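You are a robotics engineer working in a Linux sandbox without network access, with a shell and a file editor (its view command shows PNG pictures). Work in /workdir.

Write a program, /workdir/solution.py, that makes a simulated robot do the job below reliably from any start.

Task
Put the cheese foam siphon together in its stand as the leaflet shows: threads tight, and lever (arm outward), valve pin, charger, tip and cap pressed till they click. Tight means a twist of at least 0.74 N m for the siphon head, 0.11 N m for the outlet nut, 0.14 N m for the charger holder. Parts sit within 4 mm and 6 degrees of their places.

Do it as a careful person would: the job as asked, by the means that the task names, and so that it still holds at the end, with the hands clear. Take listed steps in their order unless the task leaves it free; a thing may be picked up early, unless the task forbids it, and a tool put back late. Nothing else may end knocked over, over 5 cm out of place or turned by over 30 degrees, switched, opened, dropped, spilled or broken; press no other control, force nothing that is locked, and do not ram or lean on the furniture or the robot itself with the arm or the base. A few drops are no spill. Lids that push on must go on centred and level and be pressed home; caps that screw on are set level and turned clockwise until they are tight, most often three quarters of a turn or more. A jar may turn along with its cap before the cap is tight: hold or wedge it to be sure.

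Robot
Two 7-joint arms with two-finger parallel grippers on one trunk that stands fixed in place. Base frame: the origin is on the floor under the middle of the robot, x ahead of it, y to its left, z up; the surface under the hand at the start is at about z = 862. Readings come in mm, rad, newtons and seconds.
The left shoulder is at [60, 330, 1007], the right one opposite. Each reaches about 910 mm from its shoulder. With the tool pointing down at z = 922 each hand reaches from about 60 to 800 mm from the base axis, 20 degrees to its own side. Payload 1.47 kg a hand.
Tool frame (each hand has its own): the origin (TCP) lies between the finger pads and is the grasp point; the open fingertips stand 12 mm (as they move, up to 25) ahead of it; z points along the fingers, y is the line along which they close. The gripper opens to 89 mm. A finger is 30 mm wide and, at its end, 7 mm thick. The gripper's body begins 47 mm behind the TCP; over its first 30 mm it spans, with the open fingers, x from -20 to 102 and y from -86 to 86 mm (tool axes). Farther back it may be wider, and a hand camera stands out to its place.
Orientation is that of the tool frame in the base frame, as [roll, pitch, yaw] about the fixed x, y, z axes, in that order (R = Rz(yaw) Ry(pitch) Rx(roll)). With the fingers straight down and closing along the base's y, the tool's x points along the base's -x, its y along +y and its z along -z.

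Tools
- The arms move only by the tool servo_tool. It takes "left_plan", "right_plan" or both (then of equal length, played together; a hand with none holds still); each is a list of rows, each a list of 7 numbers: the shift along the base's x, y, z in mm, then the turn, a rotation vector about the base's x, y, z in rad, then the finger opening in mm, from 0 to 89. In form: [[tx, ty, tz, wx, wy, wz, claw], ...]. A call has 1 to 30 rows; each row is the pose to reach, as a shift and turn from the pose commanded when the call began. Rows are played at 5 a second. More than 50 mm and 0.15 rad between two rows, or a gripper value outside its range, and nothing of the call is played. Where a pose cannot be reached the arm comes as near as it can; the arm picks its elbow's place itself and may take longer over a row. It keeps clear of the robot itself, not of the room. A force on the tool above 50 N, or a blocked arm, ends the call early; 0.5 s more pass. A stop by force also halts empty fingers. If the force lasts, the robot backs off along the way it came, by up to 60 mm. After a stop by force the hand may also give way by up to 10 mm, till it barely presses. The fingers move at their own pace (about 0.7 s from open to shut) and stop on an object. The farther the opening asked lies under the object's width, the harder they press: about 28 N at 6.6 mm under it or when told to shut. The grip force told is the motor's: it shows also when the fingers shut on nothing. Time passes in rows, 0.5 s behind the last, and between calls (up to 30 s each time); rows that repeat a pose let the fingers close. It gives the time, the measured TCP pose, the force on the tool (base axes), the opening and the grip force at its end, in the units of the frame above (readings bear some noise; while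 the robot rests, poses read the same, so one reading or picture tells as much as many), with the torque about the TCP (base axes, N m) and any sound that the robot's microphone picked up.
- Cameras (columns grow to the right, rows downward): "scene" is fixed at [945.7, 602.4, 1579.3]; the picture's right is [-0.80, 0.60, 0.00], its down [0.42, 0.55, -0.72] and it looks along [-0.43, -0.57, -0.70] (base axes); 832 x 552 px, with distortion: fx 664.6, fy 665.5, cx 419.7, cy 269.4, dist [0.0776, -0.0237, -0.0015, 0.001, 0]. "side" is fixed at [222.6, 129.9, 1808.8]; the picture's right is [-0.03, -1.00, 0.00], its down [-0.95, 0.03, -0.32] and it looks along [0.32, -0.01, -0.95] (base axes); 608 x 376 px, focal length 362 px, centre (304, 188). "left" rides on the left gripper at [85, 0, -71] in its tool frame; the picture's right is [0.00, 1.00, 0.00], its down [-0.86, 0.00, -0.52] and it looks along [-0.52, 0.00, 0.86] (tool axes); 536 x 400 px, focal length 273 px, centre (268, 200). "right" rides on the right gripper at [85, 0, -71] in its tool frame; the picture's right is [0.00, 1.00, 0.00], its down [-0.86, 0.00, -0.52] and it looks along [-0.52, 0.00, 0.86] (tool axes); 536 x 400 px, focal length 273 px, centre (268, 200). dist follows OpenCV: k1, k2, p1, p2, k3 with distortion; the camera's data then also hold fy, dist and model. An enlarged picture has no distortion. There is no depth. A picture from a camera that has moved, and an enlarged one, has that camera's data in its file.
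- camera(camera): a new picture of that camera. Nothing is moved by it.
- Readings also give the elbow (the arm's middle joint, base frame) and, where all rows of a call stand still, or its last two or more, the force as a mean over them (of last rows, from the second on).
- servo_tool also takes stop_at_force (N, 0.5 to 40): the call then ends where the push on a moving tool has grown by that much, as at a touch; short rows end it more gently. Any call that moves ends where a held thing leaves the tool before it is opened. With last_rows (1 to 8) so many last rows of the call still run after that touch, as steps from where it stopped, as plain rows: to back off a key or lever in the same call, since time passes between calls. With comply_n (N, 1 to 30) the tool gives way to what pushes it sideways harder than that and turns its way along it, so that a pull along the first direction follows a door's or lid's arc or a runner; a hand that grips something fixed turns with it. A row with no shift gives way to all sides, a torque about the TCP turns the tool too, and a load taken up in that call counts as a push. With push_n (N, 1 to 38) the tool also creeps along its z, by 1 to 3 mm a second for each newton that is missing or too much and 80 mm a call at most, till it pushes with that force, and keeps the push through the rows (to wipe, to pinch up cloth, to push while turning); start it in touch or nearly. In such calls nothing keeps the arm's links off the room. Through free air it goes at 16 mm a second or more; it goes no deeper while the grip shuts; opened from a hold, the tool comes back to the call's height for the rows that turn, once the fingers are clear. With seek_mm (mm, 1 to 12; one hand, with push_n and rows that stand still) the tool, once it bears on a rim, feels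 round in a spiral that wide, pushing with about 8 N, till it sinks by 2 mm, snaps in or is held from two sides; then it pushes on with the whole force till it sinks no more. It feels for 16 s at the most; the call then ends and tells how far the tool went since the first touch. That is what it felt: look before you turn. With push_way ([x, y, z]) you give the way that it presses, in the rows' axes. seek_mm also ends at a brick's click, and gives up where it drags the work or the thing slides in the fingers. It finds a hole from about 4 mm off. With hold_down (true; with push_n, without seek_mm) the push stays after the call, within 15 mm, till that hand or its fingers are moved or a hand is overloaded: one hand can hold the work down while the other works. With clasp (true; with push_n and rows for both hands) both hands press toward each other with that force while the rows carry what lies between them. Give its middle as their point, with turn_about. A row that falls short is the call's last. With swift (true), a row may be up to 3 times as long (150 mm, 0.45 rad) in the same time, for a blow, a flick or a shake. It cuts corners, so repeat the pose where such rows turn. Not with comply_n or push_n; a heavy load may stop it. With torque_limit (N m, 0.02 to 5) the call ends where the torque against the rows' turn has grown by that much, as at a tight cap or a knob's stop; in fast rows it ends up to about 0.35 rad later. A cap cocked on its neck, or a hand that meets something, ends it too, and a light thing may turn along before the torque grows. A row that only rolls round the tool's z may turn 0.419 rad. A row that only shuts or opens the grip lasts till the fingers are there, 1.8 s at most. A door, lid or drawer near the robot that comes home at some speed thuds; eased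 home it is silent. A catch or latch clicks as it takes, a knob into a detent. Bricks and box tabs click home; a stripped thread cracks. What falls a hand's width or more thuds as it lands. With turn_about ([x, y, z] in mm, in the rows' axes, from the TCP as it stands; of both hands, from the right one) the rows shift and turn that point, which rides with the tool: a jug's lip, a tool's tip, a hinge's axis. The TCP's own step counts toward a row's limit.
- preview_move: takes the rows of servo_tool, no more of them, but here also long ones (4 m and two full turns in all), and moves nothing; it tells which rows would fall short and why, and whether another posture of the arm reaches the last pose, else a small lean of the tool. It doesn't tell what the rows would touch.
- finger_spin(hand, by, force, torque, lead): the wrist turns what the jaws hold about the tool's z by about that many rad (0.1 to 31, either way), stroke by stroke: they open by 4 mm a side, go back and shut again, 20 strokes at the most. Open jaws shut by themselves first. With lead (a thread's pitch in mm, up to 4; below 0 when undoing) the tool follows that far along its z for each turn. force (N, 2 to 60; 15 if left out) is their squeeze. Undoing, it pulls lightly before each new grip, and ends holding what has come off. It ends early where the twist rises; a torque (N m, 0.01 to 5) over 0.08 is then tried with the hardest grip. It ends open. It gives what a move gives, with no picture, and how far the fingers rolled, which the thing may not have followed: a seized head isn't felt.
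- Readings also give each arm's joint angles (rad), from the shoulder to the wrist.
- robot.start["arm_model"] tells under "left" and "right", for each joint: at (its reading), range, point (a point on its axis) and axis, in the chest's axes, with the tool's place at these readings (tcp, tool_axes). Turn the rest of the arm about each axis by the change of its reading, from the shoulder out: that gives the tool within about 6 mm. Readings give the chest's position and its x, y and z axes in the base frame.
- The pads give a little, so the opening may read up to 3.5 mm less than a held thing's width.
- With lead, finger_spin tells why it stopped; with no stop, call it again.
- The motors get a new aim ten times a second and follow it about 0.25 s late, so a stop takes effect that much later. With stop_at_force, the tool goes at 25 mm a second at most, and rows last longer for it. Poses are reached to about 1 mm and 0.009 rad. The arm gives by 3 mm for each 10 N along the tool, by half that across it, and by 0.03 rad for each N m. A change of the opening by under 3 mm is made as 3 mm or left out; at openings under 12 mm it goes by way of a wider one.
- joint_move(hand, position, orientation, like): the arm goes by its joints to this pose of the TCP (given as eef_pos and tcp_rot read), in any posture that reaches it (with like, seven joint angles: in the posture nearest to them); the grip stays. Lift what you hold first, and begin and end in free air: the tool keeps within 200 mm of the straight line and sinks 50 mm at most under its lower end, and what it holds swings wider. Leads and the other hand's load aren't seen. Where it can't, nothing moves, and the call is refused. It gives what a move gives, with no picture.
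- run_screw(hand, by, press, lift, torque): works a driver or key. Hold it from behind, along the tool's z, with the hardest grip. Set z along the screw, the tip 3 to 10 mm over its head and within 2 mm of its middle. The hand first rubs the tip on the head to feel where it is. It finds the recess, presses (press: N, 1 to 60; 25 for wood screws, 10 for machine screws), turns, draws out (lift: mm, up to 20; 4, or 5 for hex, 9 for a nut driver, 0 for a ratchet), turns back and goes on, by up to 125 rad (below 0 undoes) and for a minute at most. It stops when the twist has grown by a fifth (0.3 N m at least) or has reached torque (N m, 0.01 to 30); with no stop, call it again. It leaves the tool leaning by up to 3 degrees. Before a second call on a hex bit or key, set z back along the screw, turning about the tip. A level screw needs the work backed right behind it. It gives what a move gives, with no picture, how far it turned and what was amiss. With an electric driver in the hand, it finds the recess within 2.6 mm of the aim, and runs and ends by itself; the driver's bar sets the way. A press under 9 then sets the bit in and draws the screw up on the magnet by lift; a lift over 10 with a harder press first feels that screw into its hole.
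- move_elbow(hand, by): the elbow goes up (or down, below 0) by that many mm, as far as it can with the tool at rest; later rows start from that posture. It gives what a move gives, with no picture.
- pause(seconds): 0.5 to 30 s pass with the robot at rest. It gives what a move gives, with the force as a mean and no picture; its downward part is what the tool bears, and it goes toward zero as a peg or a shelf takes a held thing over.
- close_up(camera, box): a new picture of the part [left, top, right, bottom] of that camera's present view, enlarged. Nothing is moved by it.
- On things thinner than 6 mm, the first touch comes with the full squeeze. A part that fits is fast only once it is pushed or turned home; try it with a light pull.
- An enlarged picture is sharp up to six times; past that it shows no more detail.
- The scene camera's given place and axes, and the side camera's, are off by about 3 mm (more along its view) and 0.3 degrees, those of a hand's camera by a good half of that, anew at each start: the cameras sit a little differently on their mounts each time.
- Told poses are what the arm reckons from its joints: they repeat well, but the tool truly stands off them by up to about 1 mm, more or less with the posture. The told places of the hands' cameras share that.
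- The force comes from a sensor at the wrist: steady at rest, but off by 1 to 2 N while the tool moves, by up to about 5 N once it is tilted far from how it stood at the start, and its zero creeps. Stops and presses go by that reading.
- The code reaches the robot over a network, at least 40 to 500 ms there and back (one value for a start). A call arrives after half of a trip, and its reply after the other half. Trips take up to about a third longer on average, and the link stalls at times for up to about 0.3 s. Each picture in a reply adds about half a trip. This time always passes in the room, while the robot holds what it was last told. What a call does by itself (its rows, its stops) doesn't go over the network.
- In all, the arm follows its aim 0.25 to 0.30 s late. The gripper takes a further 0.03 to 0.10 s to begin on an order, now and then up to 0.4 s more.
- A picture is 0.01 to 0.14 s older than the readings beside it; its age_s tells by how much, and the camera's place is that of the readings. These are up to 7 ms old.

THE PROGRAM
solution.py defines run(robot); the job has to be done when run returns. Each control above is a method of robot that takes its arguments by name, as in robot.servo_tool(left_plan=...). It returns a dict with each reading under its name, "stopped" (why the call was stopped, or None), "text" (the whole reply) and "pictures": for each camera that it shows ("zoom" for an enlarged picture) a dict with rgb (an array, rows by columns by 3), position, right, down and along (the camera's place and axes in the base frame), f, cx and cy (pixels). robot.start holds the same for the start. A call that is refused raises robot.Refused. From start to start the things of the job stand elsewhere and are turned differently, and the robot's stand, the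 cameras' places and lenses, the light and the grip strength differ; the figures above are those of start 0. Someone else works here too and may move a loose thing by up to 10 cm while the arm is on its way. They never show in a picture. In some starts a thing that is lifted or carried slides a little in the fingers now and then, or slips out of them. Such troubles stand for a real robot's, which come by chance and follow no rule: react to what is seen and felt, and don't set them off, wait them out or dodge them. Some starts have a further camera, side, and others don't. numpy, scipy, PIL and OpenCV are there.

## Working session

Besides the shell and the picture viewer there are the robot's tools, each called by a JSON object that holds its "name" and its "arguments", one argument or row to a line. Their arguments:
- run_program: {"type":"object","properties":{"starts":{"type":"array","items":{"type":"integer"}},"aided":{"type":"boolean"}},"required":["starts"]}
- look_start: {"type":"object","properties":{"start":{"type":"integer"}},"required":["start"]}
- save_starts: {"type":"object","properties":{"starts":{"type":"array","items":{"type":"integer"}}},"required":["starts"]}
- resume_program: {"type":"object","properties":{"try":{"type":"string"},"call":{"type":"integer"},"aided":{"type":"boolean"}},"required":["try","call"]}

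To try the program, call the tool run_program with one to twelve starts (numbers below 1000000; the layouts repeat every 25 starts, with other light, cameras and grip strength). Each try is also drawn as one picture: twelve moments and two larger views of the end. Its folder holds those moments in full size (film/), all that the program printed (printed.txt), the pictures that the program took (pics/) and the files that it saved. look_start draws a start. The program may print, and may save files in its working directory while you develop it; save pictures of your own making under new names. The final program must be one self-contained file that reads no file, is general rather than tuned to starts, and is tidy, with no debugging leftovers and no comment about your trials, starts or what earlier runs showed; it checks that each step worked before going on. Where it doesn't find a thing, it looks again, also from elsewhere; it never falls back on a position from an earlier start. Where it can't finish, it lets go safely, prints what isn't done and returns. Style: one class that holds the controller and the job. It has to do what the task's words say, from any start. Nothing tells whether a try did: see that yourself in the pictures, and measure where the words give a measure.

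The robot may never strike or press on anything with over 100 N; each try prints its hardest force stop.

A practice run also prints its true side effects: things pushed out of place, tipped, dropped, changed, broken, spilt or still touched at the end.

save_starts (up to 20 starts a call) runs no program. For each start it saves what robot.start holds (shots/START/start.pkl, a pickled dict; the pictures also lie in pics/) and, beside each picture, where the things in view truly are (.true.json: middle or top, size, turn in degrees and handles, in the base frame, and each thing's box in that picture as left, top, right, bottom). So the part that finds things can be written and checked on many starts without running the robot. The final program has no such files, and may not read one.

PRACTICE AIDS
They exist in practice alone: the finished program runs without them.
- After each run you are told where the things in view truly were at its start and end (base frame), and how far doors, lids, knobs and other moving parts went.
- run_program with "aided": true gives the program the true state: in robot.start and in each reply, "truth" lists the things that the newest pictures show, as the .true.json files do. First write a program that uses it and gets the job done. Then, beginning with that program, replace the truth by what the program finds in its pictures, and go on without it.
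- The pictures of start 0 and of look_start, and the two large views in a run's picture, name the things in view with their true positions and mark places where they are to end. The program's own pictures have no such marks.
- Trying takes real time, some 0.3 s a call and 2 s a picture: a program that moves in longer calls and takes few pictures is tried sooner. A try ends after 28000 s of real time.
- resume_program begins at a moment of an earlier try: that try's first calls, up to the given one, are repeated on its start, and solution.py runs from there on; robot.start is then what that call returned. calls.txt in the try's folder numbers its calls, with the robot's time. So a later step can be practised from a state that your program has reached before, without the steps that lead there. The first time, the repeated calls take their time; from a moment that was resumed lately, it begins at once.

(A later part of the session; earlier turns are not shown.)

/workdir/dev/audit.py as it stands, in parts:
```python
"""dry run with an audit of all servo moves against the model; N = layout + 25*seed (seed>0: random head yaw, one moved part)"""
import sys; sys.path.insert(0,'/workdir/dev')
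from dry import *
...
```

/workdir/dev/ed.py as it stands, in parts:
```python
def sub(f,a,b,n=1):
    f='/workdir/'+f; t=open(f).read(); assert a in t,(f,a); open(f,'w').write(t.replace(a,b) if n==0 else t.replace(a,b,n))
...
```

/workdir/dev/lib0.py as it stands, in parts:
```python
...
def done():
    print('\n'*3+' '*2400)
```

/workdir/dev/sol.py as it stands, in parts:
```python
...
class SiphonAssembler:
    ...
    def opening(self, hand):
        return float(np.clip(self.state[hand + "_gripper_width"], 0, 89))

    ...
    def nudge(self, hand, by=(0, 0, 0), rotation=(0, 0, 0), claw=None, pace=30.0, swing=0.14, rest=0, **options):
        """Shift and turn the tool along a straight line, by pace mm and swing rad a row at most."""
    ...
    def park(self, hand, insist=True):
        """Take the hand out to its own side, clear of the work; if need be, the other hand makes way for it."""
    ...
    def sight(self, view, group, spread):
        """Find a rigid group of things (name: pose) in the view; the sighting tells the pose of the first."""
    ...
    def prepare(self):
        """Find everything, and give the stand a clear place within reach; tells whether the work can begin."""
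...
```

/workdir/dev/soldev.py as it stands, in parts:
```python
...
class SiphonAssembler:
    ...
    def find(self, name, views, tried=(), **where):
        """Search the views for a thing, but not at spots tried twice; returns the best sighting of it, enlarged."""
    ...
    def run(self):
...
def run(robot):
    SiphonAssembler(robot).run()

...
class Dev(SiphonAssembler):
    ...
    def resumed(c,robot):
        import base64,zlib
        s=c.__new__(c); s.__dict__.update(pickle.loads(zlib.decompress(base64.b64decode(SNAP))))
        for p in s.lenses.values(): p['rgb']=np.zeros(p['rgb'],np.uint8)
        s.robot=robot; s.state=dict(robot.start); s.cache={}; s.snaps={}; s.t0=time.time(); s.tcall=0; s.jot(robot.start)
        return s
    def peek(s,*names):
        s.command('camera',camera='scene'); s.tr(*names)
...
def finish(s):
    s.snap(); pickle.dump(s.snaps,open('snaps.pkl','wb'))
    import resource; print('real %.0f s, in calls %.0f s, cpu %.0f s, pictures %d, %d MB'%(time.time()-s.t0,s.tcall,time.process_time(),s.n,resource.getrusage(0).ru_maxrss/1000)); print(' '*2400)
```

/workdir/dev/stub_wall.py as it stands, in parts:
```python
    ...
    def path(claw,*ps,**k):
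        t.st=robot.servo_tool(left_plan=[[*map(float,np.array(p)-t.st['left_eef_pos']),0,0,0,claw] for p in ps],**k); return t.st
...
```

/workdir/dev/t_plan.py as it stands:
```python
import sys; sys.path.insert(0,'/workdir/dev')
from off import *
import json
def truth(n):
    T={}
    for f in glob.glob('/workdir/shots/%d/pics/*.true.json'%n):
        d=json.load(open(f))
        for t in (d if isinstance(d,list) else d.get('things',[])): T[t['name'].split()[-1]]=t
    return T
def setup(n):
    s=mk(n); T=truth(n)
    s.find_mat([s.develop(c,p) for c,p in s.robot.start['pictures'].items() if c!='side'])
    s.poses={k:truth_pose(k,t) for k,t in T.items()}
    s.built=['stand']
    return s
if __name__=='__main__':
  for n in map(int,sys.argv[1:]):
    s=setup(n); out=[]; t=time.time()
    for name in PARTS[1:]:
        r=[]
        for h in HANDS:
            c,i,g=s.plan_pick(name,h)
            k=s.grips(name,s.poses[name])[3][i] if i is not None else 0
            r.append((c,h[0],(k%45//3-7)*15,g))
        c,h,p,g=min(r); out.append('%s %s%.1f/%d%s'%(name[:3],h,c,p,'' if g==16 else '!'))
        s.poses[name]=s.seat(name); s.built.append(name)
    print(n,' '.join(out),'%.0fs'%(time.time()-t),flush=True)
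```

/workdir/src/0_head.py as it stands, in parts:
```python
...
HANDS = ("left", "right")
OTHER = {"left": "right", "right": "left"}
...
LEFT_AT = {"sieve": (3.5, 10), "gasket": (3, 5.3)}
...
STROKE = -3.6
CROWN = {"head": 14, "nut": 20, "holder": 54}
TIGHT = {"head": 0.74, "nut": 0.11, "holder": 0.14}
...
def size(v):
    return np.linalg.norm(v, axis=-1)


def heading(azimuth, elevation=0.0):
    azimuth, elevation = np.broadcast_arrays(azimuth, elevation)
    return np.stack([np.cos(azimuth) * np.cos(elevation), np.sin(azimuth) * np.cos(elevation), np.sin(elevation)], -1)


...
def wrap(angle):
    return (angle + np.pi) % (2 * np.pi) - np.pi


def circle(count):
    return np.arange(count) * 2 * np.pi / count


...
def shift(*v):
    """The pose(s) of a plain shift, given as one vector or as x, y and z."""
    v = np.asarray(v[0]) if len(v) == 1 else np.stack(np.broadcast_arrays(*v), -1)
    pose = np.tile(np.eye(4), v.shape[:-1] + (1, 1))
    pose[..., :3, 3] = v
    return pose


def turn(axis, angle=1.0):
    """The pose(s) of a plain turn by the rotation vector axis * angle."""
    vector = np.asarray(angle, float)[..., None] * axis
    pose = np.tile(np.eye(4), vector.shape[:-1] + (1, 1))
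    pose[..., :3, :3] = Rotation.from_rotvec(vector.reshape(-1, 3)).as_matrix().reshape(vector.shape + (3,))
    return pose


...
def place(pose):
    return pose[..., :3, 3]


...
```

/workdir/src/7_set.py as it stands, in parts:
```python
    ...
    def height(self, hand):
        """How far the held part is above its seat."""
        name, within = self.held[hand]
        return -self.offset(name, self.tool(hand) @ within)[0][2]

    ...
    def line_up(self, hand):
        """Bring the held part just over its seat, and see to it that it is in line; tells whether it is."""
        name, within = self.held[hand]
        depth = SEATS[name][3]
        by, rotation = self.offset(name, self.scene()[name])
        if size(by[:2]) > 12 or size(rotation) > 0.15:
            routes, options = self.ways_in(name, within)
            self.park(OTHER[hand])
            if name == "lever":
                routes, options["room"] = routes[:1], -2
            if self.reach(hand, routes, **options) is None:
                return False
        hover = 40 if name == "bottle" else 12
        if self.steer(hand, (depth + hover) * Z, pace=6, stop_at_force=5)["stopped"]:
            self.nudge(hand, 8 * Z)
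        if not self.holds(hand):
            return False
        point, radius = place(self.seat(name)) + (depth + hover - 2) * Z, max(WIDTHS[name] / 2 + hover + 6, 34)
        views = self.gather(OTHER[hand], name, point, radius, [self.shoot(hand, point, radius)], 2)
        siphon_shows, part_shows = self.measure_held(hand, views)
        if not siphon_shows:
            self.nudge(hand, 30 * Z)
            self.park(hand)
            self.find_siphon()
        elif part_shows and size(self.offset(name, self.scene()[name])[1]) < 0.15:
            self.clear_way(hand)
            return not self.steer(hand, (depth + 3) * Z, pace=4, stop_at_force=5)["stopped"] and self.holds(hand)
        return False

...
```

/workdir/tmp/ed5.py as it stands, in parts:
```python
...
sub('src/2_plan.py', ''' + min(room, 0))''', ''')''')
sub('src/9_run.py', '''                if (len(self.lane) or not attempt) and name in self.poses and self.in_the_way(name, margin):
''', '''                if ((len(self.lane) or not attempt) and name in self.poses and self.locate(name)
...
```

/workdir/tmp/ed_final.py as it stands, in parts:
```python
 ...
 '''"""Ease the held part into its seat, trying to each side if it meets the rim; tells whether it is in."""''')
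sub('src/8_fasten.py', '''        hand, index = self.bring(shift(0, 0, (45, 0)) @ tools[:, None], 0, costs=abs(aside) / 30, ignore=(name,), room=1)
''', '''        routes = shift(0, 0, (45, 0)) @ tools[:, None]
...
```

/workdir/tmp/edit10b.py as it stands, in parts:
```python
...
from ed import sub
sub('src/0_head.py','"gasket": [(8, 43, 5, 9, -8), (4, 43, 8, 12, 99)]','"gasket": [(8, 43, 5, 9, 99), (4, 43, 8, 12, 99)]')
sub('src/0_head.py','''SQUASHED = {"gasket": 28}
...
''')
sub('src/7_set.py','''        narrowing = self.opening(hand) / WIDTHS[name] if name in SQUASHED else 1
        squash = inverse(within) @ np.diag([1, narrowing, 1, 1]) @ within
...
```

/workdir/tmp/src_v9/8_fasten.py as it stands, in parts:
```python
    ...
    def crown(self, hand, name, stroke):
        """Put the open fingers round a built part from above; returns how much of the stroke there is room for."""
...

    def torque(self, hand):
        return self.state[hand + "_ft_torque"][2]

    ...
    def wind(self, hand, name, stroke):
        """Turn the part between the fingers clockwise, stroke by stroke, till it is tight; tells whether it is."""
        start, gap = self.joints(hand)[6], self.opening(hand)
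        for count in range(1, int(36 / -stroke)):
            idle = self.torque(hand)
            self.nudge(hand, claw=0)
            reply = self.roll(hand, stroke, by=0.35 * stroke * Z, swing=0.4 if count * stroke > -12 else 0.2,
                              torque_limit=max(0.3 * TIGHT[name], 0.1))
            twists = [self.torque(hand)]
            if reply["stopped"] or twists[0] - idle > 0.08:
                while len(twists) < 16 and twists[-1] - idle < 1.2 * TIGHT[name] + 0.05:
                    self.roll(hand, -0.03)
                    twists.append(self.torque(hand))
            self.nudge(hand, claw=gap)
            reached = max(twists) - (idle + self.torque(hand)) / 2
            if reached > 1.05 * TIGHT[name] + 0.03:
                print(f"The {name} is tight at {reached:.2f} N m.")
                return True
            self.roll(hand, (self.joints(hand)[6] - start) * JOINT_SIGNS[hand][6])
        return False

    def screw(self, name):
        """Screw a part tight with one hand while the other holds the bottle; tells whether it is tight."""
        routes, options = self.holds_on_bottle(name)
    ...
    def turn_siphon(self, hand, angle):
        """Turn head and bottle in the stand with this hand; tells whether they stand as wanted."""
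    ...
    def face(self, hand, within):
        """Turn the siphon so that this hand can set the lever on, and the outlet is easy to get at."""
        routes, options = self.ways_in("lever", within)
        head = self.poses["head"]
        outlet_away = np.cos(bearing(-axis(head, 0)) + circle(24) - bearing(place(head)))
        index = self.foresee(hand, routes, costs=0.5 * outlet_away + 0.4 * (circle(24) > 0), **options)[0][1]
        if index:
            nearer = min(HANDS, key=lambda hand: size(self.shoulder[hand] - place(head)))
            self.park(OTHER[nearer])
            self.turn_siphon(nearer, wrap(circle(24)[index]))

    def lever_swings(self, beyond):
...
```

{"name": "resume_program", "arguments": {
  "try": "066_start283",
  "call": 205,
  "aided": true
}}

```text
start 283: the program ran to its end; ended at 1029 s after 693 calls; force stops 0; side effects: none; picture: runs/079_start283/film.png
truly, at the start (base frame, mm): siphon stand middle [697.0, -13.0, 881.0], turned 58.0 degrees; siphon bottle middle [534.0, 283.0, 934.0], turned 171.0 degrees; neck sieve middle [489.0, -201.0, 871.0], turned 80.0 degrees; head gasket middle [583.0, 196.0, 867.0], turned -114.0 degrees; siphon head middle [669.0, 219.0, 884.0], turned -179.0 degrees; siphon lever middle [655.0, 108.0, 868.0], turned -51.0 degrees; brass valve pin middle [570.0, -208.0, 866.0], turned -33.0 degrees; outlet nut middle [504.0, -266.0, 873.0], turned 84.0 degrees; gas charger middle [685.0, 116.0, 871.0], turned 71.0 degrees; charger holder middle [641.0, -171.0, 875.0], turned -98.0 degrees; foam tip middle [551.0, -75.0, 871.0], turned -157.0 degrees; tip cap middle [533.0, 15.0, 871.0], turned 135.0 degrees
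truly, at the end (base frame, mm): siphon stand middle [513.0, 76.0, 881.0], turned 58.0 degrees; siphon bottle middle [512.0, 76.0, 942.0], turned 143.0 degrees; neck sieve middle [511.0, 76.0, 1010.0], turned 168.0 degrees; head gasket middle [510.0, 76.0, 1018.0], turned -54.0 degrees; siphon head middle [669.0, 219.0, 884.0], turned -179.0 degrees; siphon lever middle [655.0, 108.0, 868.0], turned -51.0 degrees; brass valve pin middle [570.0, -208.0, 866.0], turned -33.0 degrees; outlet nut middle [504.0, -266.0, 873.0], turned 84.0 degrees; gas charger middle [685.0, 116.0, 871.0], turned 71.0 degrees; charger holder middle [641.0, -171.0, 875.0], turned -98.0 degrees; foam tip middle [551.0, -75.0, 871.0], turned -157.0 degrees; tip cap middle [508.0, -125.0, 871.0], turned 134.0 degrees; small drying block middle [723.0, -200.0, 878.0], turned -90.0 degrees
go [0 0 0] 19 -> [511.9, 74.8, 1074.1] F [-1.4, 0.5, 0.6] w 18.9 g 0.0  []
     {'sieve': ([513.0, 76.0, 1010.0], 0), 'gasket': ([513.0, 75.0, 1018.0], 0)}
go [0 0 0] 0 -> [502.3, 61.8, 1048.6] F [-0.9, 0.3, 1.4] w 10.8 g 27.9  []
     {'sieve': ([512.0, 76.0, 1010.0], 0), 'gasket': ([512.0, 76.0, 1022.0], 0)}
     {'sieve': ([512.0, 76.0, 1010.0], 0), 'gasket': ([512.0, 76.0, 1018.0], 0)}
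go [0 0 0] 0 -> [501.8, 63.6, 1048.2] F [-1.1, -0.1, 1.0] w 11.2 g 27.5  []
     {'sieve': ([512.0, 76.0, 1010.0], 0), 'gasket': ([512.0, 75.0, 1022.0], 2)}
     {'sieve': ([512.0, 76.0, 1010.0], 0), 'gasket': ([512.0, 75.0, 1018.0], 0)}
     {'sieve': ([513.0, 77.0, 1014.0], 0), 'gasket': ([512.0, 76.0, 1022.0], 0)}
     {'sieve': ([513.0, 76.0, 1010.0], 0), 'gasket': ([512.0, 76.0, 1018.0], 0)}
releases 134 tilts [0, 2, 0, 0, 1, 0, 0, 0, 0, 0, 0, 3, 1, 0, 0, 5] ['cocked [-1.1  0.7] ([510.0, 75.0, 1022.0], 10)', 'cocked [-0.5  0.2] ([511.0, 76.0, 1021.0], 9)', 'cocked [-1.2 -0.1] ([510.0, 76.0, 1022.0], 10)', 'cocked [-0.8 -0.3] ([508.0, 75.0, 1023.0], 12)', 'cocked [-0.9 -0.9] ([510.0, 75.0, 1022.0], 11)', 'cocked [-1.1 -0.7] ([509.0, 75.0, 1022.0], 11)', 'cocked [-1.2  0.4] ([509.0, 76.0, 1022.0], 10)'] real 720
```

```bash
cd /workdir; cat > tmp/edit10c.py <<'EOF'
import sys; sys.path.insert(0,'dev')
from ed import sub
sub('src/0_head.py','CROWN = {"head": 14,','CROWN = {"sieve": 9, "gasket": -3, "head": 14,')
sub('src/8_fasten.py','''    def torque(self, hand):
''','''    def settle(self, name):
        """Centre a ring that has caught on the rim, by closing the fingers round the bottle's neck both ways."""
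        hand = self.nearer_hand()
        angle = self.crown(hand, name, np.pi / 2)
        gap = self.opening(hand)
        for rotation in (0, angle) if angle else ():
            self.nudge(hand, rotation=rotation * Z)
            self.nudge(hand, claw=0)
            self.nudge(hand, claw=gap)
        self.nudge(hand, 45 * Z, pace=15)

    def nearer_hand(self):
        """The hand that is nearer to the siphon, once the other one has made way."""
        hand = min(HANDS, key=lambda hand: size(self.shoulder[hand] - place(self.poses["stand"])))
        self.park(OTHER[hand])
        return hand

    def torque(self, hand):
''')
sub('src/8_fasten.py','''            nearer = min(HANDS, key=lambda hand: size(self.shoulder[hand] - place(head)))
            self.park(OTHER[nearer])
            self.turn_siphon(nearer, wrap(circle(24)[index]))
''','''            self.turn_siphon(self.nearer_hand(), wrap(circle(24)[index]))
''')
sub('src/9_run.py','''                return True
        return False

    def withdraw''','''                return True
            if name in self.built and name in LEFT_AT:
                self.settle(name)
        return False

    def withdraw''')
EOF
python tmp/edit10c.py; cat dev/dry.py; time dev/auditall $(seq 0 24)
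```

```text
< truncated: earlier output is in /tmp/bash_jobs.1000/cc7dc02fea8b/stdout >
joint_move': s.setq(k['hand'],np.array(k['like']))
        elif c=='servo_tool':
            h='left' if 'left_plan' in k else 'right'; t0=s.tool(h); q=s.joints(h)
            for row in k[h+'_plan'][::-1][::3][::-1]:
                goal=displaced(t0,np.zeros(3),np.array(row[:6]))
                for _ in range(8):
                    tools=s.links(h,q+np.r_[np.zeros((1,7)),1e-4*np.eye(7)])[0]
                    m=np.c_[(place(goal)-place(tools))/150,Rotation.from_matrix(goal[:3,:3]@tools[:,:3,:3].swapaxes(1,2)).as_rotvec()]
                    if size(m[0])<1e-4: break
                    J=(m[0]-m[1:])/1e-4; q=np.clip(q+J@np.linalg.solve(J.T@J+1e-3*np.eye(6),m[0]),*s.limits[h].T)
            s.setq(h,q); f=getattr(s,'caller',None) or sys._getframe(2)
            while f.f_code.co_name in('slide','steer'): f=f.f_back
            if size(place(s.tool(h)-goal))>2: s.out.append('SHORT(%s %.0f)'%(f.f_code.co_name,size(place(s.tool(h)-goal))))
            w=row[6]; g=0
            if f.f_code.co_name=='close_in' and w in(0,28): f=f.f_back; w=SQUASHED.get(f.f_locals['name'],f.f_locals['width']); g=28
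            elif f.f_code.co_name=='steady' and w==0: w=61; g=28
            elif s.held[h] : w=s.opening(h); g=28
            s.state[h+'_gripper_width']=w; s.state[h+'_grasp_force']=g
            s.clicks+='push_n' in k; s.state[h+'_contact_force']=[0,0,k.get('push_n',0)]
        return {'stopped':None,'text':''}
    def find_mat(s,v): s.mat=pickle.load(open('/workdir/tmp/mats.pkl','rb'))[s.n]; return True
    def find_leaflet(s): s.poses['leaflet']=s.T.get('leaflet',s.mat@shift(237,0,-12)@turn(Y,.52))
    def hunt(s,names,ruled_out=()):
        for k in [k for k in names if k in s.T]: s.poses[k]=s.settled(k,s.T[k],place(s.T[k])+380*Z)
        return True
    def look_again(s,h,name,*a): return {'pose':s.poses[name]}
    def shoot(s,h,*a): return {'pose':s.tool(h)@s.mount[h]}
    def measure(s,name,pose,spread,views):
        if len(views)<2+(name not in s.built): s.out.append('VIEWS%d'%len(views))
        return pose,np.ones(2)
    def fit_turn(s,*a): return True
    def reach(s,hand,routes,costs=0.0,**o):
        r=super().reach(hand,routes,costs,**o)
        if r is None:
            k=s.rank(hand,routes,costs,**o); ob=s.obstacles(hand); f=sys._getframe(1).f_code.co_name
            s.out.append('<%s %s n%d c%s>'%(f,hand[0],len(k),s.clearance(hand,np.array([s.joints(hand)]+[q[2] for q in k[:1]]),ob).round()))
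            d={k:v for k,v in s.__dict__.items() if k not in('robot','cache','lenses','caller','rng')}
            pickle.dump((d,hand,routes,costs,o),open('/workdir/tmp/fail%d_%s.pkl'%(s.n,f),'wb'))
        return r
    def centre(s,*a): return True
    def likeness(s,*a): return [1]
    def sight(s,v,g,sp): return {'score':-size(twist(g['lever'],s.seat('lever'))) if 'lever' in g else 1}
    def read_turn(s,*a): return True
    def wind(s,h,name,stroke):
        if stroke!=STROKE: s.out.append('STROKE%.1f'%stroke)
        return True
    def plan_pick(s,name,onward):
        r=super().plan_pick(name,onward)
        if sys._getframe(1).f_code.co_name not in('put_down','in_the_way'):
            k=abs(s.grips(name,s.poses[name])[3][r[2]])-1 if r[1] else 57
            s.out.append('%s%s %s%.1f/%d%s'%('| ' if onward==s.ways_in else '~',name[:3],(r[1] or '-')[0],r[0],(k%120//5-11)*15+1000*(k//120),'' if r[3]==16 else '!'))
        return r
for m in 'move_stand point_lever pick put_down line_up steady crown press screw turn_siphon make_room'.split():
    def w(s,*a,m=m):
        r=getattr(SiphonAssembler,m)(s,*a)
        if not r: s.out.append('FAIL-'+m)
        if m=='pick' and a[0]=='stand': s.out.append(str(s.site[:2].round()))
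        return r
    setattr(Dry,m,w)
if __name__=='__main__':
    for n in map(int,sys.argv[1:]):
        s=Dry(n); t=time.time()
        try: s.run()
        except Exception: traceback.print_exc(-1,file=sys.stdout)
        print(n,' '.join(s.out),'calls',s.calls,'%.0fs'%(time.time()-t),flush=True)
Still running in the background as job /tmp/bash_jobs.1000/cc7dc02fea8b (pid 12149).
```

```bash
cd /workdir && kill -- -$(cat /tmp/bash_jobs.1000/cc7dc02fea8b/pid); head -c 600 tmp/audit.txt; sed -i "s/w=SQUASHED.get(f.f_locals\['name'\],f.f_locals\['width'\]); g=28/w=w or f.f_locals['width']-1; g=28/" dev/dry.py
cat > dev/t_wall.py <<'EOF'
"""dry audit up to the gasket only"""
import sys; sys.path.insert(0,'/workdir/dev')
args=sys.argv[1:]
from audit import *
class A(Audit):
    def install(s,name):
        if name=='head':
            s.settle('gasket'); return False
        return super().install(name)
for n in map(int,args):
    s=A(n); t=time.time(); buf=io.StringIO()
    try:
        with contextlib.redirect_stdout(buf): s.run()
    except Exception: traceback.print_exc(-1,file=sys.stdout)
    o=' '.join(s.out); print(n,o[o.find('| sie'):][:400],[x for x in s.out if x.startswith('~gas')],s.done[-1],'%.0fs'%(time.time()-t),flush=True)
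EOF
cat src/*.py dev/hook.py > dev/soldev.py; export OMP_NUM_THREADS=1 OPENBLAS_NUM_THREADS=1; time (seq 0 24 | timeout 540 xargs -n1 -P2 python3 dev/t_wall.py 2>&1)
```

```text
1 [491. -41.] | bot r0.5/60 | sie l0.6/15 | gas r0.6/3895 FAIL-pick Broken off: KeyError('gasket') Not fitted: gasket, head, lever, pin, nut, charger, holder, tip, cap c 113
0 | bot l0.5/60 | sie l1.3/-30 | gas l0.6/3880 FAIL-pick Broken off: KeyError('gasket') Not fitted: gasket, head, lever, pin, nut, charger, holder, tip, cap c 95
2 [518. -85.] | bot r0.4/-75 | sie l0.6/15 | gas r0.6/3895 FAIL-pick Broken off: KeyError('gasket') Not fitted: gasket, head, lever, pin, nut, charger, holder, tip, cap c 109
3 | bot r0.3/-60 | sie l0.3/0 | gas l0.7/3880 FAIL-pick Broken off: KeyError('gasket') No1 | sie l0.6/15 | gas r0.6/3895 HIT(settle gasket>bottle -4) [] gasket 62s
0 | sie l1.3/-30 | gas l0.6/3880 HIT(settle gasket>bottle -3) [] gasket 64s
2 | sie l0.6/15 | gas r0.6/3895 HIT(settle gasket>bottle -4) [] gasket 44s
3 | sie l0.3/0 | gas l0.7/3880 HIT(settle gasket>bottle -4) [] gasket 77s
4 | sie l0.5/0 | gas l0.7/3895 HIT(settle gasket>bottle -3) [] gasket 65s
5 | sie l0.2/0 | gas r0.4/3895 HIT(settle gasket>bottle -4) [] gasket 59s
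6 | sie r0.4/0 | gas l0.4/3895 HIT(settle gasket>bottle -3) [] gasket 62s
7 | sie l0.8/-15 | gas l0.7/3895 HIT(settle gasket>bottle -3) [] gasket 53s
8 | sie r0.6/0 | gas l0.4/3880 HIT(settle gasket>bottle -3) [] gasket 65s
9 | sie l0.6/15 | gas l0.7/3895 HIT(settle gasket>bottle -4) [] gasket 72s
10 | sie l0.3/0 | gas r0.3/3895 HIT(settle gasket>bottle -3) [] gasket 49s
11 | sie r0.3/0 | gas l0.4/3880 HIT(settle gasket>bottle -4) [] gasket 77s
12 | sie l0.4/0 | gas l0.6/3895 HIT(settle gasket>bottle -4) [] gasket 60s
13 | sie l0.3/0 | gas l0.7/3895 HIT(settle gasket>bottle -3) [] gasket 42s
14 | sie l0.2/0 | gas l0.7/3895 HIT(settle gasket>bottle -3) [] gasket 61s
16 | sie r1.1/-15 | gas r0.7/3880 HIT(settle gasket>bottle -4) [] gasket 58s
15 | sie l0.4/0 | gas l0.7/3895 HIT(settle gasket>bottle -4) ['~gas r1.0/3895'] gasket 84s
real	9m0.004s
user	16m44.411s
sys	0m44.052s
```

```bash
cd /workdir && cat > dev/e10.py <<'EOF'
class Cock(Dev):
    spoil=True
    def lower(s,hand):
        ok=Dev.lower(s,hand)
        if s.held[hand] and s.held[hand][0]=='gasket' and s.spoil:
            s.spoil=False; print('HEIGHT',s.height(hand)); s.peek('sieve','gasket')
            s.nudge(hand,(7.5-s.height(hand))*Z); s.nudge(hand,3.3*heading(s.state['clock'])); s.nudge(hand,-1*Z)
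        return ok
def run(robot):
    import io, contextlib
    s=Cock.resumed(robot) if 'SNAP' in globals() else Cock(robot)
    try:
        if not s.done:
            with contextlib.redirect_stdout(io.StringIO()): s.prepare(); s.done+=itertools.takewhile(s.install,PARTS[1:3])
        print(s.install('gasket')); s.peek('bottle','sieve','gasket'); print(s.err('bottle',s.poses['bottle']))
    except Exception: traceback.print_exc(file=sys.stdout)
    finish(s)
EOF
dev/mk e10
```

```text
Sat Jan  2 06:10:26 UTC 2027
```

{"name": "run_program", "arguments": {
  "starts": [284,280],
  "aided": true
}}

```text
start 284: the program ran to its end; ended at 502 s after 320 calls; force stops 0; side effects: none; picture: runs/080_start284/film.png
truly, at the start (base frame, mm): siphon stand middle [603.0, -80.0, 881.0], turned 37.0 degrees; siphon bottle middle [671.0, -176.0, 934.0], turned 137.0 degrees; neck sieve middle [538.0, 12.0, 871.0], turned -112.0 degrees; head gasket middle [797.0, 8.0, 867.0], turned -166.0 degrees; siphon head middle [721.0, 164.0, 884.0], turned -44.0 degrees; siphon lever middle [449.0, -268.0, 868.0], turned -54.0 degrees; brass valve pin middle [368.0, -106.0, 866.0], turned 159.0 degrees; outlet nut middle [477.0, -51.0, 873.0], turned 45.0 degrees; gas charger middle [508.0, -159.0, 871.0], turned 177.0 degrees; charger holder middle [613.0, 83.0, 875.0], turned -79.0 degrees; foam tip middle [782.0, -108.0, 871.0], turned 80.0 degrees; tip cap middle [369.0, -198.0, 871.0], turned -32.0 degrees; small drying block middle [547.0, -264.0, 878.0], turned -135.0 degrees
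truly, at the end (base frame, mm): siphon stand middle [495.0, -115.0, 881.0], turned 37.0 degrees; siphon bottle middle [494.0, -116.0, 942.0], turned 168.0 degrees; neck sieve middle [494.0, -117.0, 1010.0], turned -127.0 degrees; head gasket middle [495.0, -119.0, 1022.0], turned 105.0 degrees; siphon head middle [721.0, 164.0, 884.0], turned -44.0 degrees; siphon lever middle [449.0, -268.0, 868.0], turned -54.0 degrees; brass valve pin middle [368.0, -106.0, 866.0], turned 159.0 degrees; outlet nut middle [395.0, -151.0, 873.0], turned 29.0 degrees; gas charger middle [419.0, -229.0, 871.0], turned -90.0 degrees; charger holder middle [613.0, 83.0, 875.0], turned -79.0 degrees; foam tip middle [782.0, -108.0, 871.0], turned 80.0 degrees; tip cap middle [369.0, -198.0, 871.0], turned -32.0 degrees; small drying block middle [547.0, -264.0, 878.0], turned -135.0 degrees
, 1032.0]
err [-1.4  0.4  1.4] tilt 0/0
real 459 s, in calls 338 s, cpu 122 s, pictures 78, 361 MB

start 280: the program ran to its end; ended at 340 s after 195 calls; force stops 0; side effects: none; picture: runs/080_start280/film.png
truly, at the start (base frame, mm): siphon stand middle [513.0, 6.0, 881.0], turned -142.0 degrees; siphon bottle middle [616.0, -84.0, 934.0], turned 100.0 degrees; neck sieve middle [394.0, 79.0, 871.0], turned -178.0 degrees; head gasket middle [734.0, 32.0, 867.0], turned 93.0 degrees; siphon head middle [792.0, 165.0, 884.0], turned -62.0 degrees; siphon lever middle [508.0, -236.0, 868.0], turned -56.0 degrees; brass valve pin middle [647.0, 32.0, 866.0], turned -172.0 degrees; outlet nut middle [685.0, 249.0, 873.0], turned 4.0 degrees; gas charger middle [318.0, -43.0, 871.0], turned 21.0 degrees; charger holder middle [394.0, -117.0, 875.0], turned -171.0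 degrees; foam tip middle [558.0, 158.0, 871.0], turned 21.0 degrees; tip cap middle [614.0, 170.0, 871.0], turned -71.0 degrees; small drying block middle [453.0, -228.0, 878.0], turned -130.0 degrees
truly, at the end (base frame, mm): siphon stand middle [480.0, -26.0, 881.0], turned -141.0 degrees; siphon bottle middle [481.0, -26.0, 942.0], turned 113.0 degrees; neck sieve middle [480.0, -26.0, 1010.0], turned -177.0 degrees; head gasket middle [479.0, -24.0, 1022.0], turned 139.0 degrees; siphon head middle [792.0, 165.0, 884.0], turned -62.0 degrees; siphon lever middle [508.0, -236.0, 868.0], turned -56.0 degrees; brass valve pin middle [647.0, 32.0, 866.0], turned -172.0 degrees; outlet nut middle [685.0, 249.0, 873.0], turned 4.0 degrees; gas charger middle [318.0, -43.0, 871.0], turned 21.0 degrees; charger holder middle [394.0, -117.0, 875.0], turned -171.0 degrees; foam tip middle [558.0, 158.0, 871.0], turned 21.0 degrees; tip cap middle [614.0, 170.0, 871.0], turned -71.0 degrees; small drying block middle [453.0, -228.0, 878.0], turned -130.0 degrees
0, 1033.0]
err [-0.8  2.1  0.9] tilt 0/0
real 311 s, in calls 226 s, cpu 85 s, pictures 50, 362 MB
```

```bash
cd /workdir && for r in $(ls -d runs/08*_start28[04] | tail -2); do echo "== $r"; grep -v " jm \|^ *$" $r/printed.txt | cut -c1-250; done
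```

```text
== runs/080_start280
===== gasket call 157 real 263
  > plan_pick gasket (np.float64(0.44661243174104504), 'right', np.int64(17396), 16)  
#158 t289 set_jaws<pick r 0,0,0 r0.00 c28 -> 450.3,-55.5,1082 F 0,0.3,0.1 M -0.05,-0.02,-0.02 w28.4 g0 (1s)
   seen gasket v45 worth 1.08 score 0.78 shown 0.91 [735.1  33.9 868.4] err [1.1 1.9 1.4] tilt 0/0
#162 t296 close_in<pick r 5.4,22.8,-21.5 r0.01 c28 stop=6 -> 715.8,12.8,912.9 F 0.3,0.1,0.2 M -0.04,0.02,0.03 w28.4 g0 (1s)
#163 t297 close_in<pick r 2.7,15,-15.1 r0.00 c28 stop=6 -> 718.3,28.5,898.3 F 0.5,-0.2,0.1 M 0.01,0.03,0.06 w28.4 g0 (1s)
#164 t298 close_in<pick r 0.6,1.4,-2.6 r0.00 c28 stop=6 -> 718.4,29.1,895.6 F 0.5,-0.4,0.5 M -0.01,0.05,0.06 w28.4 g0 (1s)
#165 t300 close_in<pick r 0,0,0 r0.00 c0 -> 718.4,28.9,895.7 F 0.4,-0.5,0.8 M -0.01,0.04,0.06 w10.8 g28 (1s)
#166 t302 pick<fetch r -2.6,-14.9,58.1 r0.00 c0 -> 716.3,13.4,953.3 F 0,0.1,0.1 M -0.03,0,0 w10.8 g28 (2s)
  > pick gasket True  
  > fetch gasket right  
#169 t307 steer<line_up r 0.2,0.3,-28 r0.00 c0 stop=5 -> 473,-40.1,1065.1 F 0.4,-0.2,0.2 M 0.01,0.02,0.02 w10.8 g28 (2s)
#171 t309 set_jaws<observe l 0,0,0 r0.00 c89 -> 366.7,498,1157.2 F 0.1,-0.1,0 M 0.02,0.02,-0.01 w88.9 g0 (1s)
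   measure gasket [46, 47, 48] score 0.51 part moved [0.51 0.27 0.32] [ 0.  0. -0.] siphon moved [-0.7   1.07 -0.29] [-0.] offset [ -1.41   0.36 -18.8 ] [-0. -0.  0.] err [-0.4  1.7  0. ] tilt 0/0 err [0.2 1.1 0.3] tilt 0/0 [0.43 0.6  0.41] [0.61 0.6
#177 t318 steer<line_up r -1.4,0.4,-9.8 r0.00 c0 stop=5 -> 472,-40.1,1055.7 F 0.7,0.1,0.4 M -0.04,0.04,0.06 w10.8 g28 (2s)
  > line_up gasket True  
#178 t319 steer<lower r -0.3,0.2,0 r0.00 c0 stop=5 -> 471.1,-40.1,1055.7 F 0.6,-0.1,0.2 M 0,0.03,0.05 w10.8 g28 (1s)
#179 t321 lower<lower r 0,0,-6.1 r0.00 c0 stop=4 -> 471.6,-39.9,1049.7 F 0.5,0,0.4 M -0.04,0,0.04 w10.8 g28 (2s)
  > lower gasket True  
      truth gasket [480.0, -26.0, 1021.0] yaw 139.0 tilt 0 [1016.0, 1026.0]
HEIGHT 3.0954703070541427
      truth sieve [480.0, -25.0, 1010.0] yaw -177.0 tilt 0 [1001.0, 1019.0]
      truth gasket [480.0, -26.0, 1021.0] yaw 139.0 tilt 0 [1016.0, 1026.0]
#182 t322 lower<set_in r 0,0,4.4 r0.00 c0 -> 471.5,-40,1053.7 F 0.6,-0.1,0.1 M 0,0.05,0.04 w10.8 g28 (1s)
#183 t323 lower<set_in r -1.2,3.1,0 r0.00 c0 -> 470.2,-36,1053.4 F 0.7,-0.3,0.3 M 0.02,0.05,0.03 w10.8 g28 (1s)
#184 t324 lower<set_in r 0,0,-1 r0.00 c0 -> 470.2,-36.4,1052.8 F 0.4,-0.5,1.2 M 0.05,0,-0.01 w10.8 g28 (1s)
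#185 t326 let_go<set_in r 0,0,0 r0.00 c23 -> 470.2,-36.7,1052.8 F 0.5,-0.4,0.4 M 0.02,0.03,0.02 w22.7 g0 (1s)
#186 t327 let_go<set_in r 18.5,-25.8,31.9 r0.00 c23 -> 488.6,-62.8,1084.6 F 0.5,-0.4,0.5 M 0.02,0.03,0.02 w22.7 g0 (1s)
  > set_in gasket True  
   measure gasket [49, 50] score 0.25 part moved [-0.39  0.27  0.24] [ 0.01 -0.    0.  ] siphon moved [-0.05 -0.01  0.14] [0.] offset [ 0.35 -0.33 -0.11] [-0.01  0.    0.  ] err [ 0.8  0.4 -3.5] tilt 0/11 err [0.2 2.1 0.4] tilt 0/0 [0.59 0.56] [0.26 
  > sits gasket True  
      truth gasket [479.0, -24.0, 1022.0] yaw 139.0 tilt 11 [1012.0, 1033.0]
  > install gasket True  
True
      truth bottle [481.0, -26.0, 942.0] yaw 113.0 tilt 0 [870.0, 1015.0]
      truth sieve [480.0, -26.0, 1010.0] yaw -177.0 tilt 0 [1001.0, 1019.0]
      truth gasket [479.0, -24.0, 1022.0] yaw 139.0 tilt 11 [1012.0, 1033.0]
err [-0.8  2.1  0.9] tilt 0/0
real 311 s, in calls 226 s, cpu 85 s, pictures 50, 362 MB
== runs/080_start284
===== gasket call 189 real 335
  > plan_pick gasket (np.float64(0.6139153324530071), 'left', np.int64(17389), 16)  
#190 t352 set_jaws<pick l 0,0,0 r0.00 c28 -> 467.5,-82.4,1083.5 F 0.4,0,-0.3 M -0.02,0.03,0 w28.1 g0 (1s)
   seen gasket v45 worth 1.21 score 0.87 shown 0.92 [796.9   9.  868.4] err [-0.1  1.   1.4] tilt 0/0
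#194 t358 close_in<pick l 21.4,5.8,-21.3 r0.04 c28 stop=6 -> 769.5,20.7,913 F 0.2,-0.3,-0.5 M 0.05,-0.03,0.11 w27.5 g0 (1s)
#195 t360 close_in<pick l 16.2,2,-15.2 r0.00 c28 stop=6 -> 785.9,22.1,898.5 F 0.1,-0.3,-0.7 M 0.05,-0.06,0.11 w28.1 g0 (1s)
#196 t361 close_in<pick l 1.9,0.9,-2.8 r0.00 c28 stop=6 -> 787.9,23.2,895.9 F 0.4,-0.1,-0.5 M 0.03,-0.01,0.09 w27.5 g0 (1s)
#197 t362 close_in<pick l 0,0,0 r0.00 c0 -> 787.9,23.4,895.5 F 0.4,-0.2,0 M 0.03,0,0.09 w12.5 g28 (1s)
#198 t364 pick<fetch l -15,-2.4,58.1 r0.00 c0 -> 772.6,21,953.4 F 0.4,-0.5,-0.2 M 0.07,0.02,0.13 w12.5 g28 (2s)
  > pick gasket True  
  > fetch gasket left  
#201 t370 steer<line_up l 0,0.4,-28.1 r0.00 c0 stop=5 -> 507.2,-106.1,1064.6 F 0.7,-0.6,0 M 0.07,0.06,-0.04 w12.5 g28 (2s)
#203 t372 set_jaws<observe r 0,0,0 r0.00 c89 -> 367.7,-497.6,1157 F 0.4,-0.2,-0.5 M 0.04,0.05,0.01 w88.7 g0 (1s)
   measure gasket [46, 47, 48] score 0.48 part moved [-1.08 -0.33  1.94] [-0.07  0.07 -0.  ] siphon moved [-0.26 -0.5  -0.6 ] [-0.] offset [  1.4    0.4  -20.18] [ 0.07 -0.08  0.  ] err [-1.2 -0.   0.3] tilt 6/6 err [-1.2  1.   0.1] tilt 0/0 [0.54 0.
#211 t385 steer<line_up l -1.1,-2,-9.4 r0.11 c0 stop=5 -> 506.3,-107.1,1055.8 F 0.8,-0.5,-0.1 M 0.03,0.06,-0.04 w12.5 g28 (3s)
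  > line_up gasket True  
#212 t386 steer<lower l -0.2,-1,-0.1 r0.01 c0 stop=5 -> 506.1,-108,1055 F 0.8,-0.4,-0.2 M 0.01,0.08,-0.05 w12.5 g28 (1s)
#213 t388 lower<lower l 0,0,-5.7 r0.00 c0 stop=4 -> 505.7,-108,1050 F 0.7,-0.6,-0.3 M 0.03,0.05,-0.03 w12.5 g28 (2s)
  > lower gasket True  
      truth gasket [493.0, -116.0, 1022.0] yaw 106.0 tilt 0 [1016.0, 1027.0]
HEIGHT 3.6646179922560123
      truth sieve [494.0, -117.0, 1010.0] yaw -126.0 tilt 0 [1001.0, 1019.0]
      truth gasket [493.0, -116.0, 1022.0] yaw 106.0 tilt 0 [1017.0, 1027.0]
#216 t389 lower<set_in l 0,0,3.8 r0.00 c0 -> 506.1,-108,1053.8 F 0.4,-0.4,-0.4 M 0,0.02,-0.02 w12.5 g28 (1s)
#217 t390 lower<set_in l 2.2,-2.5,0 r0.00 c0 -> 508.5,-110.9,1053.6 F 0.6,-0.5,-0.1 M 0.03,0.06,-0.04 w12.5 g28 (1s)
#218 t390 lower<set_in l 0,0,-1 r0.00 c0 -> 508.3,-110.9,1052.5 F 0.7,-0.5,-0.2 M 0.02,0.06,-0.03 w12.5 g28 (1s)
#219 t391 let_go<set_in l 0,0,0 r0.00 c24 -> 508.3,-110.9,1052.3 F 0.6,-0.4,0.1 M 0.04,0.06,-0.03 w24.1 g0 (1s)
#220 t393 let_go<set_in l -7.9,29.1,33.4 r0.00 c24 -> 500.3,-81.4,1085.7 F 0.8,-0.6,0.1 M 0.05,0.08,-0.04 w24.1 g0 (1s)
  > set_in gasket True  
   measure gasket [49, 50] score 0.17 part moved [0. 0. 0.] [0. 0. 0.] siphon moved [-0.92  0.65  0.11] [0.] offset [-0.91  0.69  0.11] [0. 0. 0.] err [-2.2  3.  -3.9] tilt 0/11 err [-2.1  1.7  0.2] tilt 0/0 [0.53 0.51] [0.18 0.15]
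  > sits gasket None FAILED 
      truth gasket [495.0, -119.0, 1022.0] yaw 105.0 tilt 11 [1012.0, 1032.0]
#232 t412 set_jaws<overlook l 0,0,0 r0.00 c89 -> 367.5,497.8,1157.1 F 0.2,-0.1,-0.5 M 0.05,0,0.06 w88.7 g0 (1s)
   NOT seen {'name': 'gasket', 'worth': 0.0, 'doubt': 0.0}
   NOT seen gasket v56 worth 0.00 score 0.04 shown 1.00 [523.8 -67.  883.4] err [  28.8   52.  -138.6] tilt 109/11
  > examine gasket None FAILED 
   NOT seen {'name': 'gasket', 'worth': 0.0, 'doubt': 0.0}
   NOT seen {'name': 'gasket', 'worth': 0.0, 'doubt': 0.0}
   NOT seen gasket v67 worth 0.00 score 0.01 shown 1.00 [ 600.  -103.3  882. ] err [ 105.    15.7 -140. ] tilt 56/11
  > examine gasket None FAILED 
   NOT seen {'name': 'gasket', 'worth': 0.0, 'doubt': 0.0}
   NOT seen {'name': 'gasket', 'worth': 0.0, 'doubt': 0.0}
   NOT seen gasket v76 worth 0.00 score 0.03 shown 1.00 [ 460.5 -240.4  883.7] err [ -34.5 -121.4 -138.3] tilt 59/11
  > examine gasket None FAILED 
  > hunt  False FAILED 
  > fetch gasket None FAILED 
   measure gasket [77, 78] score 0.18 part moved [-0.34  0.07 -1.72] [ 0.01 -0.02  0.  ] siphon moved [ 0.82 -0.35  0.72] [0.] offset [ 1.04 -0.47  2.45] [-0.01  0.02  0.  ] err [-3.4  3.7 -5.5] tilt 1/11 err [-1.3  1.3  0.9] tilt 0/0 [0.53 0.58] [0.
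  > sits gasket None FAILED 
      truth gasket [495.0, -119.0, 1022.0] yaw 105.0 tilt 11 [1012.0, 1032.0]
  > install gasket False FAILED 
False
      truth bottle [494.0, -116.0, 942.0] yaw 168.0 tilt 0 [870.0, 1015.0]
      truth sieve [494.0, -117.0, 1010.0] yaw -127.0 tilt 0 [1001.0, 1019.0]
      truth gasket [495.0, -119.0, 1022.0] yaw 105.0 tilt 11 [1012.0, 1032.0]
err [-1.4  0.4  1.4] tilt 0/0
real 459 s, in calls 338 s, cpu 122 s, pictures 78, 361 MB
```

```bash
cd /workdir && cat > tmp/edit10d.py <<'EOF'
import sys; sys.path.insert(0,'dev')
from ed import sub
sub('src/0_head.py','CROWN = {"sieve": 9, "gasket": -3,','CROWN = {"gasket": -3,')
sub('src/8_fasten.py','''    def settle(self, name):
        """Centre a ring that has caught on the rim, by closing the fingers round the bottle's neck both ways."""
        hand = self.nearer_hand()
        angle = self.crown(hand, name, np.pi / 2)
''','''    def settle_gasket(self):
        """Centre a gasket that has caught on the rim, by closing the fingers round the bottle's neck both ways."""
        hand = self.nearer_hand()
        angle = self.crown(hand, "gasket", np.pi / 2)
''')
sub('src/9_run.py','''            if name in self.built and name in LEFT_AT:
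                self.settle(name)
''','''            if name in self.built and name == "gasket":
                self.settle_gasket()
''')
sub('src/7_set.py','''        if name == "lever":
            pose = max(pose @ turn(Z, np.arange(-9, 10) * 0.14),
                       key=lambda guess: sum(self.sight(view, {name: guess}, spread)["score"] for view in views))
''','''        askew = {"lever": turn(Z, np.arange(-9, 10) * 0.14),
                 "gasket": [np.eye(4), *turn(Z, circle(8)) @ shift(3.4, 0, 4) @ turn(Y, -0.19)]}
        if name in askew:
            pose = max(pose @ askew[name],
                       key=lambda guess: sum(self.sight(view, {name: guess}, spread)["score"] for view in views))
''')
EOF
python tmp/edit10d.py; sed -i "s/s.settle('gasket')/s.settle_gasket()/" dev/t_wall.py; dev/mk e10 080_start284 220
```

```text
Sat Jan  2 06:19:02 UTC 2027
```

{"name": "resume_program", "arguments": {
  "try": "080_start284",
  "call": 220,
  "aided": true
}}

```text
start 284: the program ran to its end; ended at 437 s after 31 calls; force stops 0; side effects: none; picture: runs/081_start284/film.png
truly, at the start (base frame, mm): siphon stand middle [603.0, -80.0, 881.0], turned 37.0 degrees; siphon bottle middle [671.0, -176.0, 934.0], turned 137.0 degrees; neck sieve middle [538.0, 12.0, 871.0], turned -112.0 degrees; head gasket middle [797.0, 8.0, 867.0], turned -166.0 degrees; siphon head middle [721.0, 164.0, 884.0], turned -44.0 degrees; siphon lever middle [449.0, -268.0, 868.0], turned -54.0 degrees; brass valve pin middle [368.0, -106.0, 866.0], turned 159.0 degrees; outlet nut middle [477.0, -51.0, 873.0], turned 45.0 degrees; gas charger middle [508.0, -159.0, 871.0], turned 177.0 degrees; charger holder middle [613.0, 83.0, 875.0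], turned -79.0 degrees; foam tip middle [782.0, -108.0, 871.0], turned 80.0 degrees; tip cap middle [369.0, -198.0, 871.0], turned -32.0 degrees; small drying block middle [547.0, -264.0, 878.0], turned -135.0 degrees
truly, at the end (base frame, mm): siphon stand middle [495.0, -115.0, 881.0], turned 37.0 degrees; siphon bottle middle [494.0, -116.0, 942.0], turned 168.0 degrees; neck sieve middle [494.0, -117.0, 1010.0], turned -126.0 degrees; head gasket middle [494.0, -117.0, 1018.0], turned 106.0 degrees; siphon head middle [721.0, 164.0, 884.0], turned -44.0 degrees; siphon lever middle [449.0, -268.0, 868.0], turned -54.0 degrees; brass valve pin middle [368.0, -106.0, 866.0], turned 159.0 degrees; outlet nut middle [395.0, -151.0, 873.0], turned 29.0 degrees; gas charger middle [419.0, -229.0, 871.0], turned -90.0 degrees; charger holder middle [613.0, 83.0, 875.0], turned -79.0 degrees; foam tip middle [782.0, -108.0, 871.0], turned 80.0 degrees; tip cap middle [369.0, -198.0, 871.0], turned -32.0 degrees; small drying block middle [547.0, -264.0, 878.0], turned -135.0 degrees
13.0, 1023.0]
err [-1.2  0.3  1. ] tilt 0/0
real 34 s, in calls 30 s, cpu 4 s, pictures 53, 121 MB
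```

```bash
cd /workdir && r=$(ls -d runs/08*_start284 | tail -1); grep -v " jm \|^ *$" $r/printed.txt | cut -c1-270; dev/mk e10 080_start280 186
```

```text
===== gasket call 220 real 0
   measure gasket [49, 50] score 0.50 part moved [-0.64 -0.66  0.55] [-0.01  0.02 -0.01] siphon moved [-0.29 -0.13  0.14] [0.] offset [-1.95  3.01 -4.41] [ 0.15  0.11 -0.  ] err [-1.1  0.6  0.6] tilt 11/11 err [-1.5  0.9  0.3] tilt 0/0 [0.48 0.52] [0.83 0.83]
  > sits gasket False FAILED 
      truth gasket [495.0, -119.0, 1022.0] yaw 105.0 tilt 11 [1012.0, 1032.0]
#229 t407 set_jaws<crown r 0,0,0 r0.00 c53 -> 512.3,-115.9,1099.8 F 0.2,0,0.4 M 0.01,-0.01,0 w52.8 g0 (1s)
#231 t409 crown<settle_gasket r 0.4,0.5,-15.6 r0.00 c53 -> 493.2,-116.3,1063.6 F 0.2,-0.4,-0.4 M 0.06,0.01,0.01 w52.8 g0 (0s)
#233 t411 crown<settle_gasket r -0.6,0.2,-29.8 r0.00 c53 stop=6 -> 491.7,-115.7,1033.7 F 0.2,-0.5,-0.1 M 0.08,0.03,0.01 w52.8 g0 (1s)
  > crown right 1.5707963267948966  
#234 t412 settle_gasket<install r 0,0,0 r0.00 c53 -> 491.8,-115.7,1034.1 F 0.4,-0.7,0 M 0.11,0.04,0.01 w52.8 g0 (0s)
#235 t414 settle_gasket<install r 0,0,0 r0.00 c0 -> 492,-115.5,1034.2 F 0.1,-0.7,2 M 0.19,0.14,0.02 w44.1 g28 (2s)
#236 t415 settle_gasket<install r 0,0,0 r0.00 c53 -> 491.6,-115.7,1033.5 F 0.6,-0.1,-0.1 M 0.02,0.08,0.01 w52.5 g0 (1s)
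#237 t418 settle_gasket<install r 0,0,0 r1.57 c53 -> 492.4,-116,1033.8 F 0.2,-0.5,-0.6 M 0.06,0.01,0 w52.5 g0 (1s)
#238 t420 settle_gasket<install r 0,0,0 r0.00 c0 -> 492.7,-116,1033.8 F 0.6,-0.5,-0.3 M 0.08,0.04,0.01 w42.9 g28 (3s)
#239 t421 settle_gasket<install r 0,0,0 r0.00 c53 -> 491.7,-115.5,1033.5 F 0.5,-0.2,-0.5 M 0.02,0.07,0.01 w52.8 g0 (1s)
#240 t422 settle_gasket<install r 0,0,45 r0.00 c53 -> 491.9,-115.7,1079 F 0,-0.5,-0.5 M 0.07,-0.02,0.01 w52.8 g0 (1s)
#243 t427 set_jaws<observe l 0,0,0 r0.00 c89 -> 367.1,498,1157.2 F 0.5,0,-0.5 M 0.05,0.03,0.07 w88.7 g0 (1s)
   measure gasket [52, 53] score 0.51 part moved [ 0.69 -0.29  0.57] [ 0.  0. -0.] siphon moved [0.26 0.3  0.26] [0.] offset [-0.46  0.61 -0.31] [-0. -0.  0.] err [-0.8  0.6  0.8] tilt 0/0 err [-1.2  1.2  0.5] tilt 0/0 [0.49 0.52] [0.88 0.84]
  > sits gasket True  
      truth gasket [494.0, -117.0, 1018.0] yaw 106.0 tilt 0 [1013.0, 1023.0]
  > install gasket True  
True
      truth bottle [494.0, -116.0, 942.0] yaw 168.0 tilt 0 [870.0, 1015.0]
      truth sieve [494.0, -117.0, 1010.0] yaw -126.0 tilt 0 [1001.0, 1019.0]
      truth gasket [494.0, -117.0, 1018.0] yaw 106.0 tilt 0 [1013.0, 1023.0]
err [-1.2  0.3  1. ] tilt 0/0
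real 34 s, in calls 30 s, cpu 4 s, pictures 53, 121 MB
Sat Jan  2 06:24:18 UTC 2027
```

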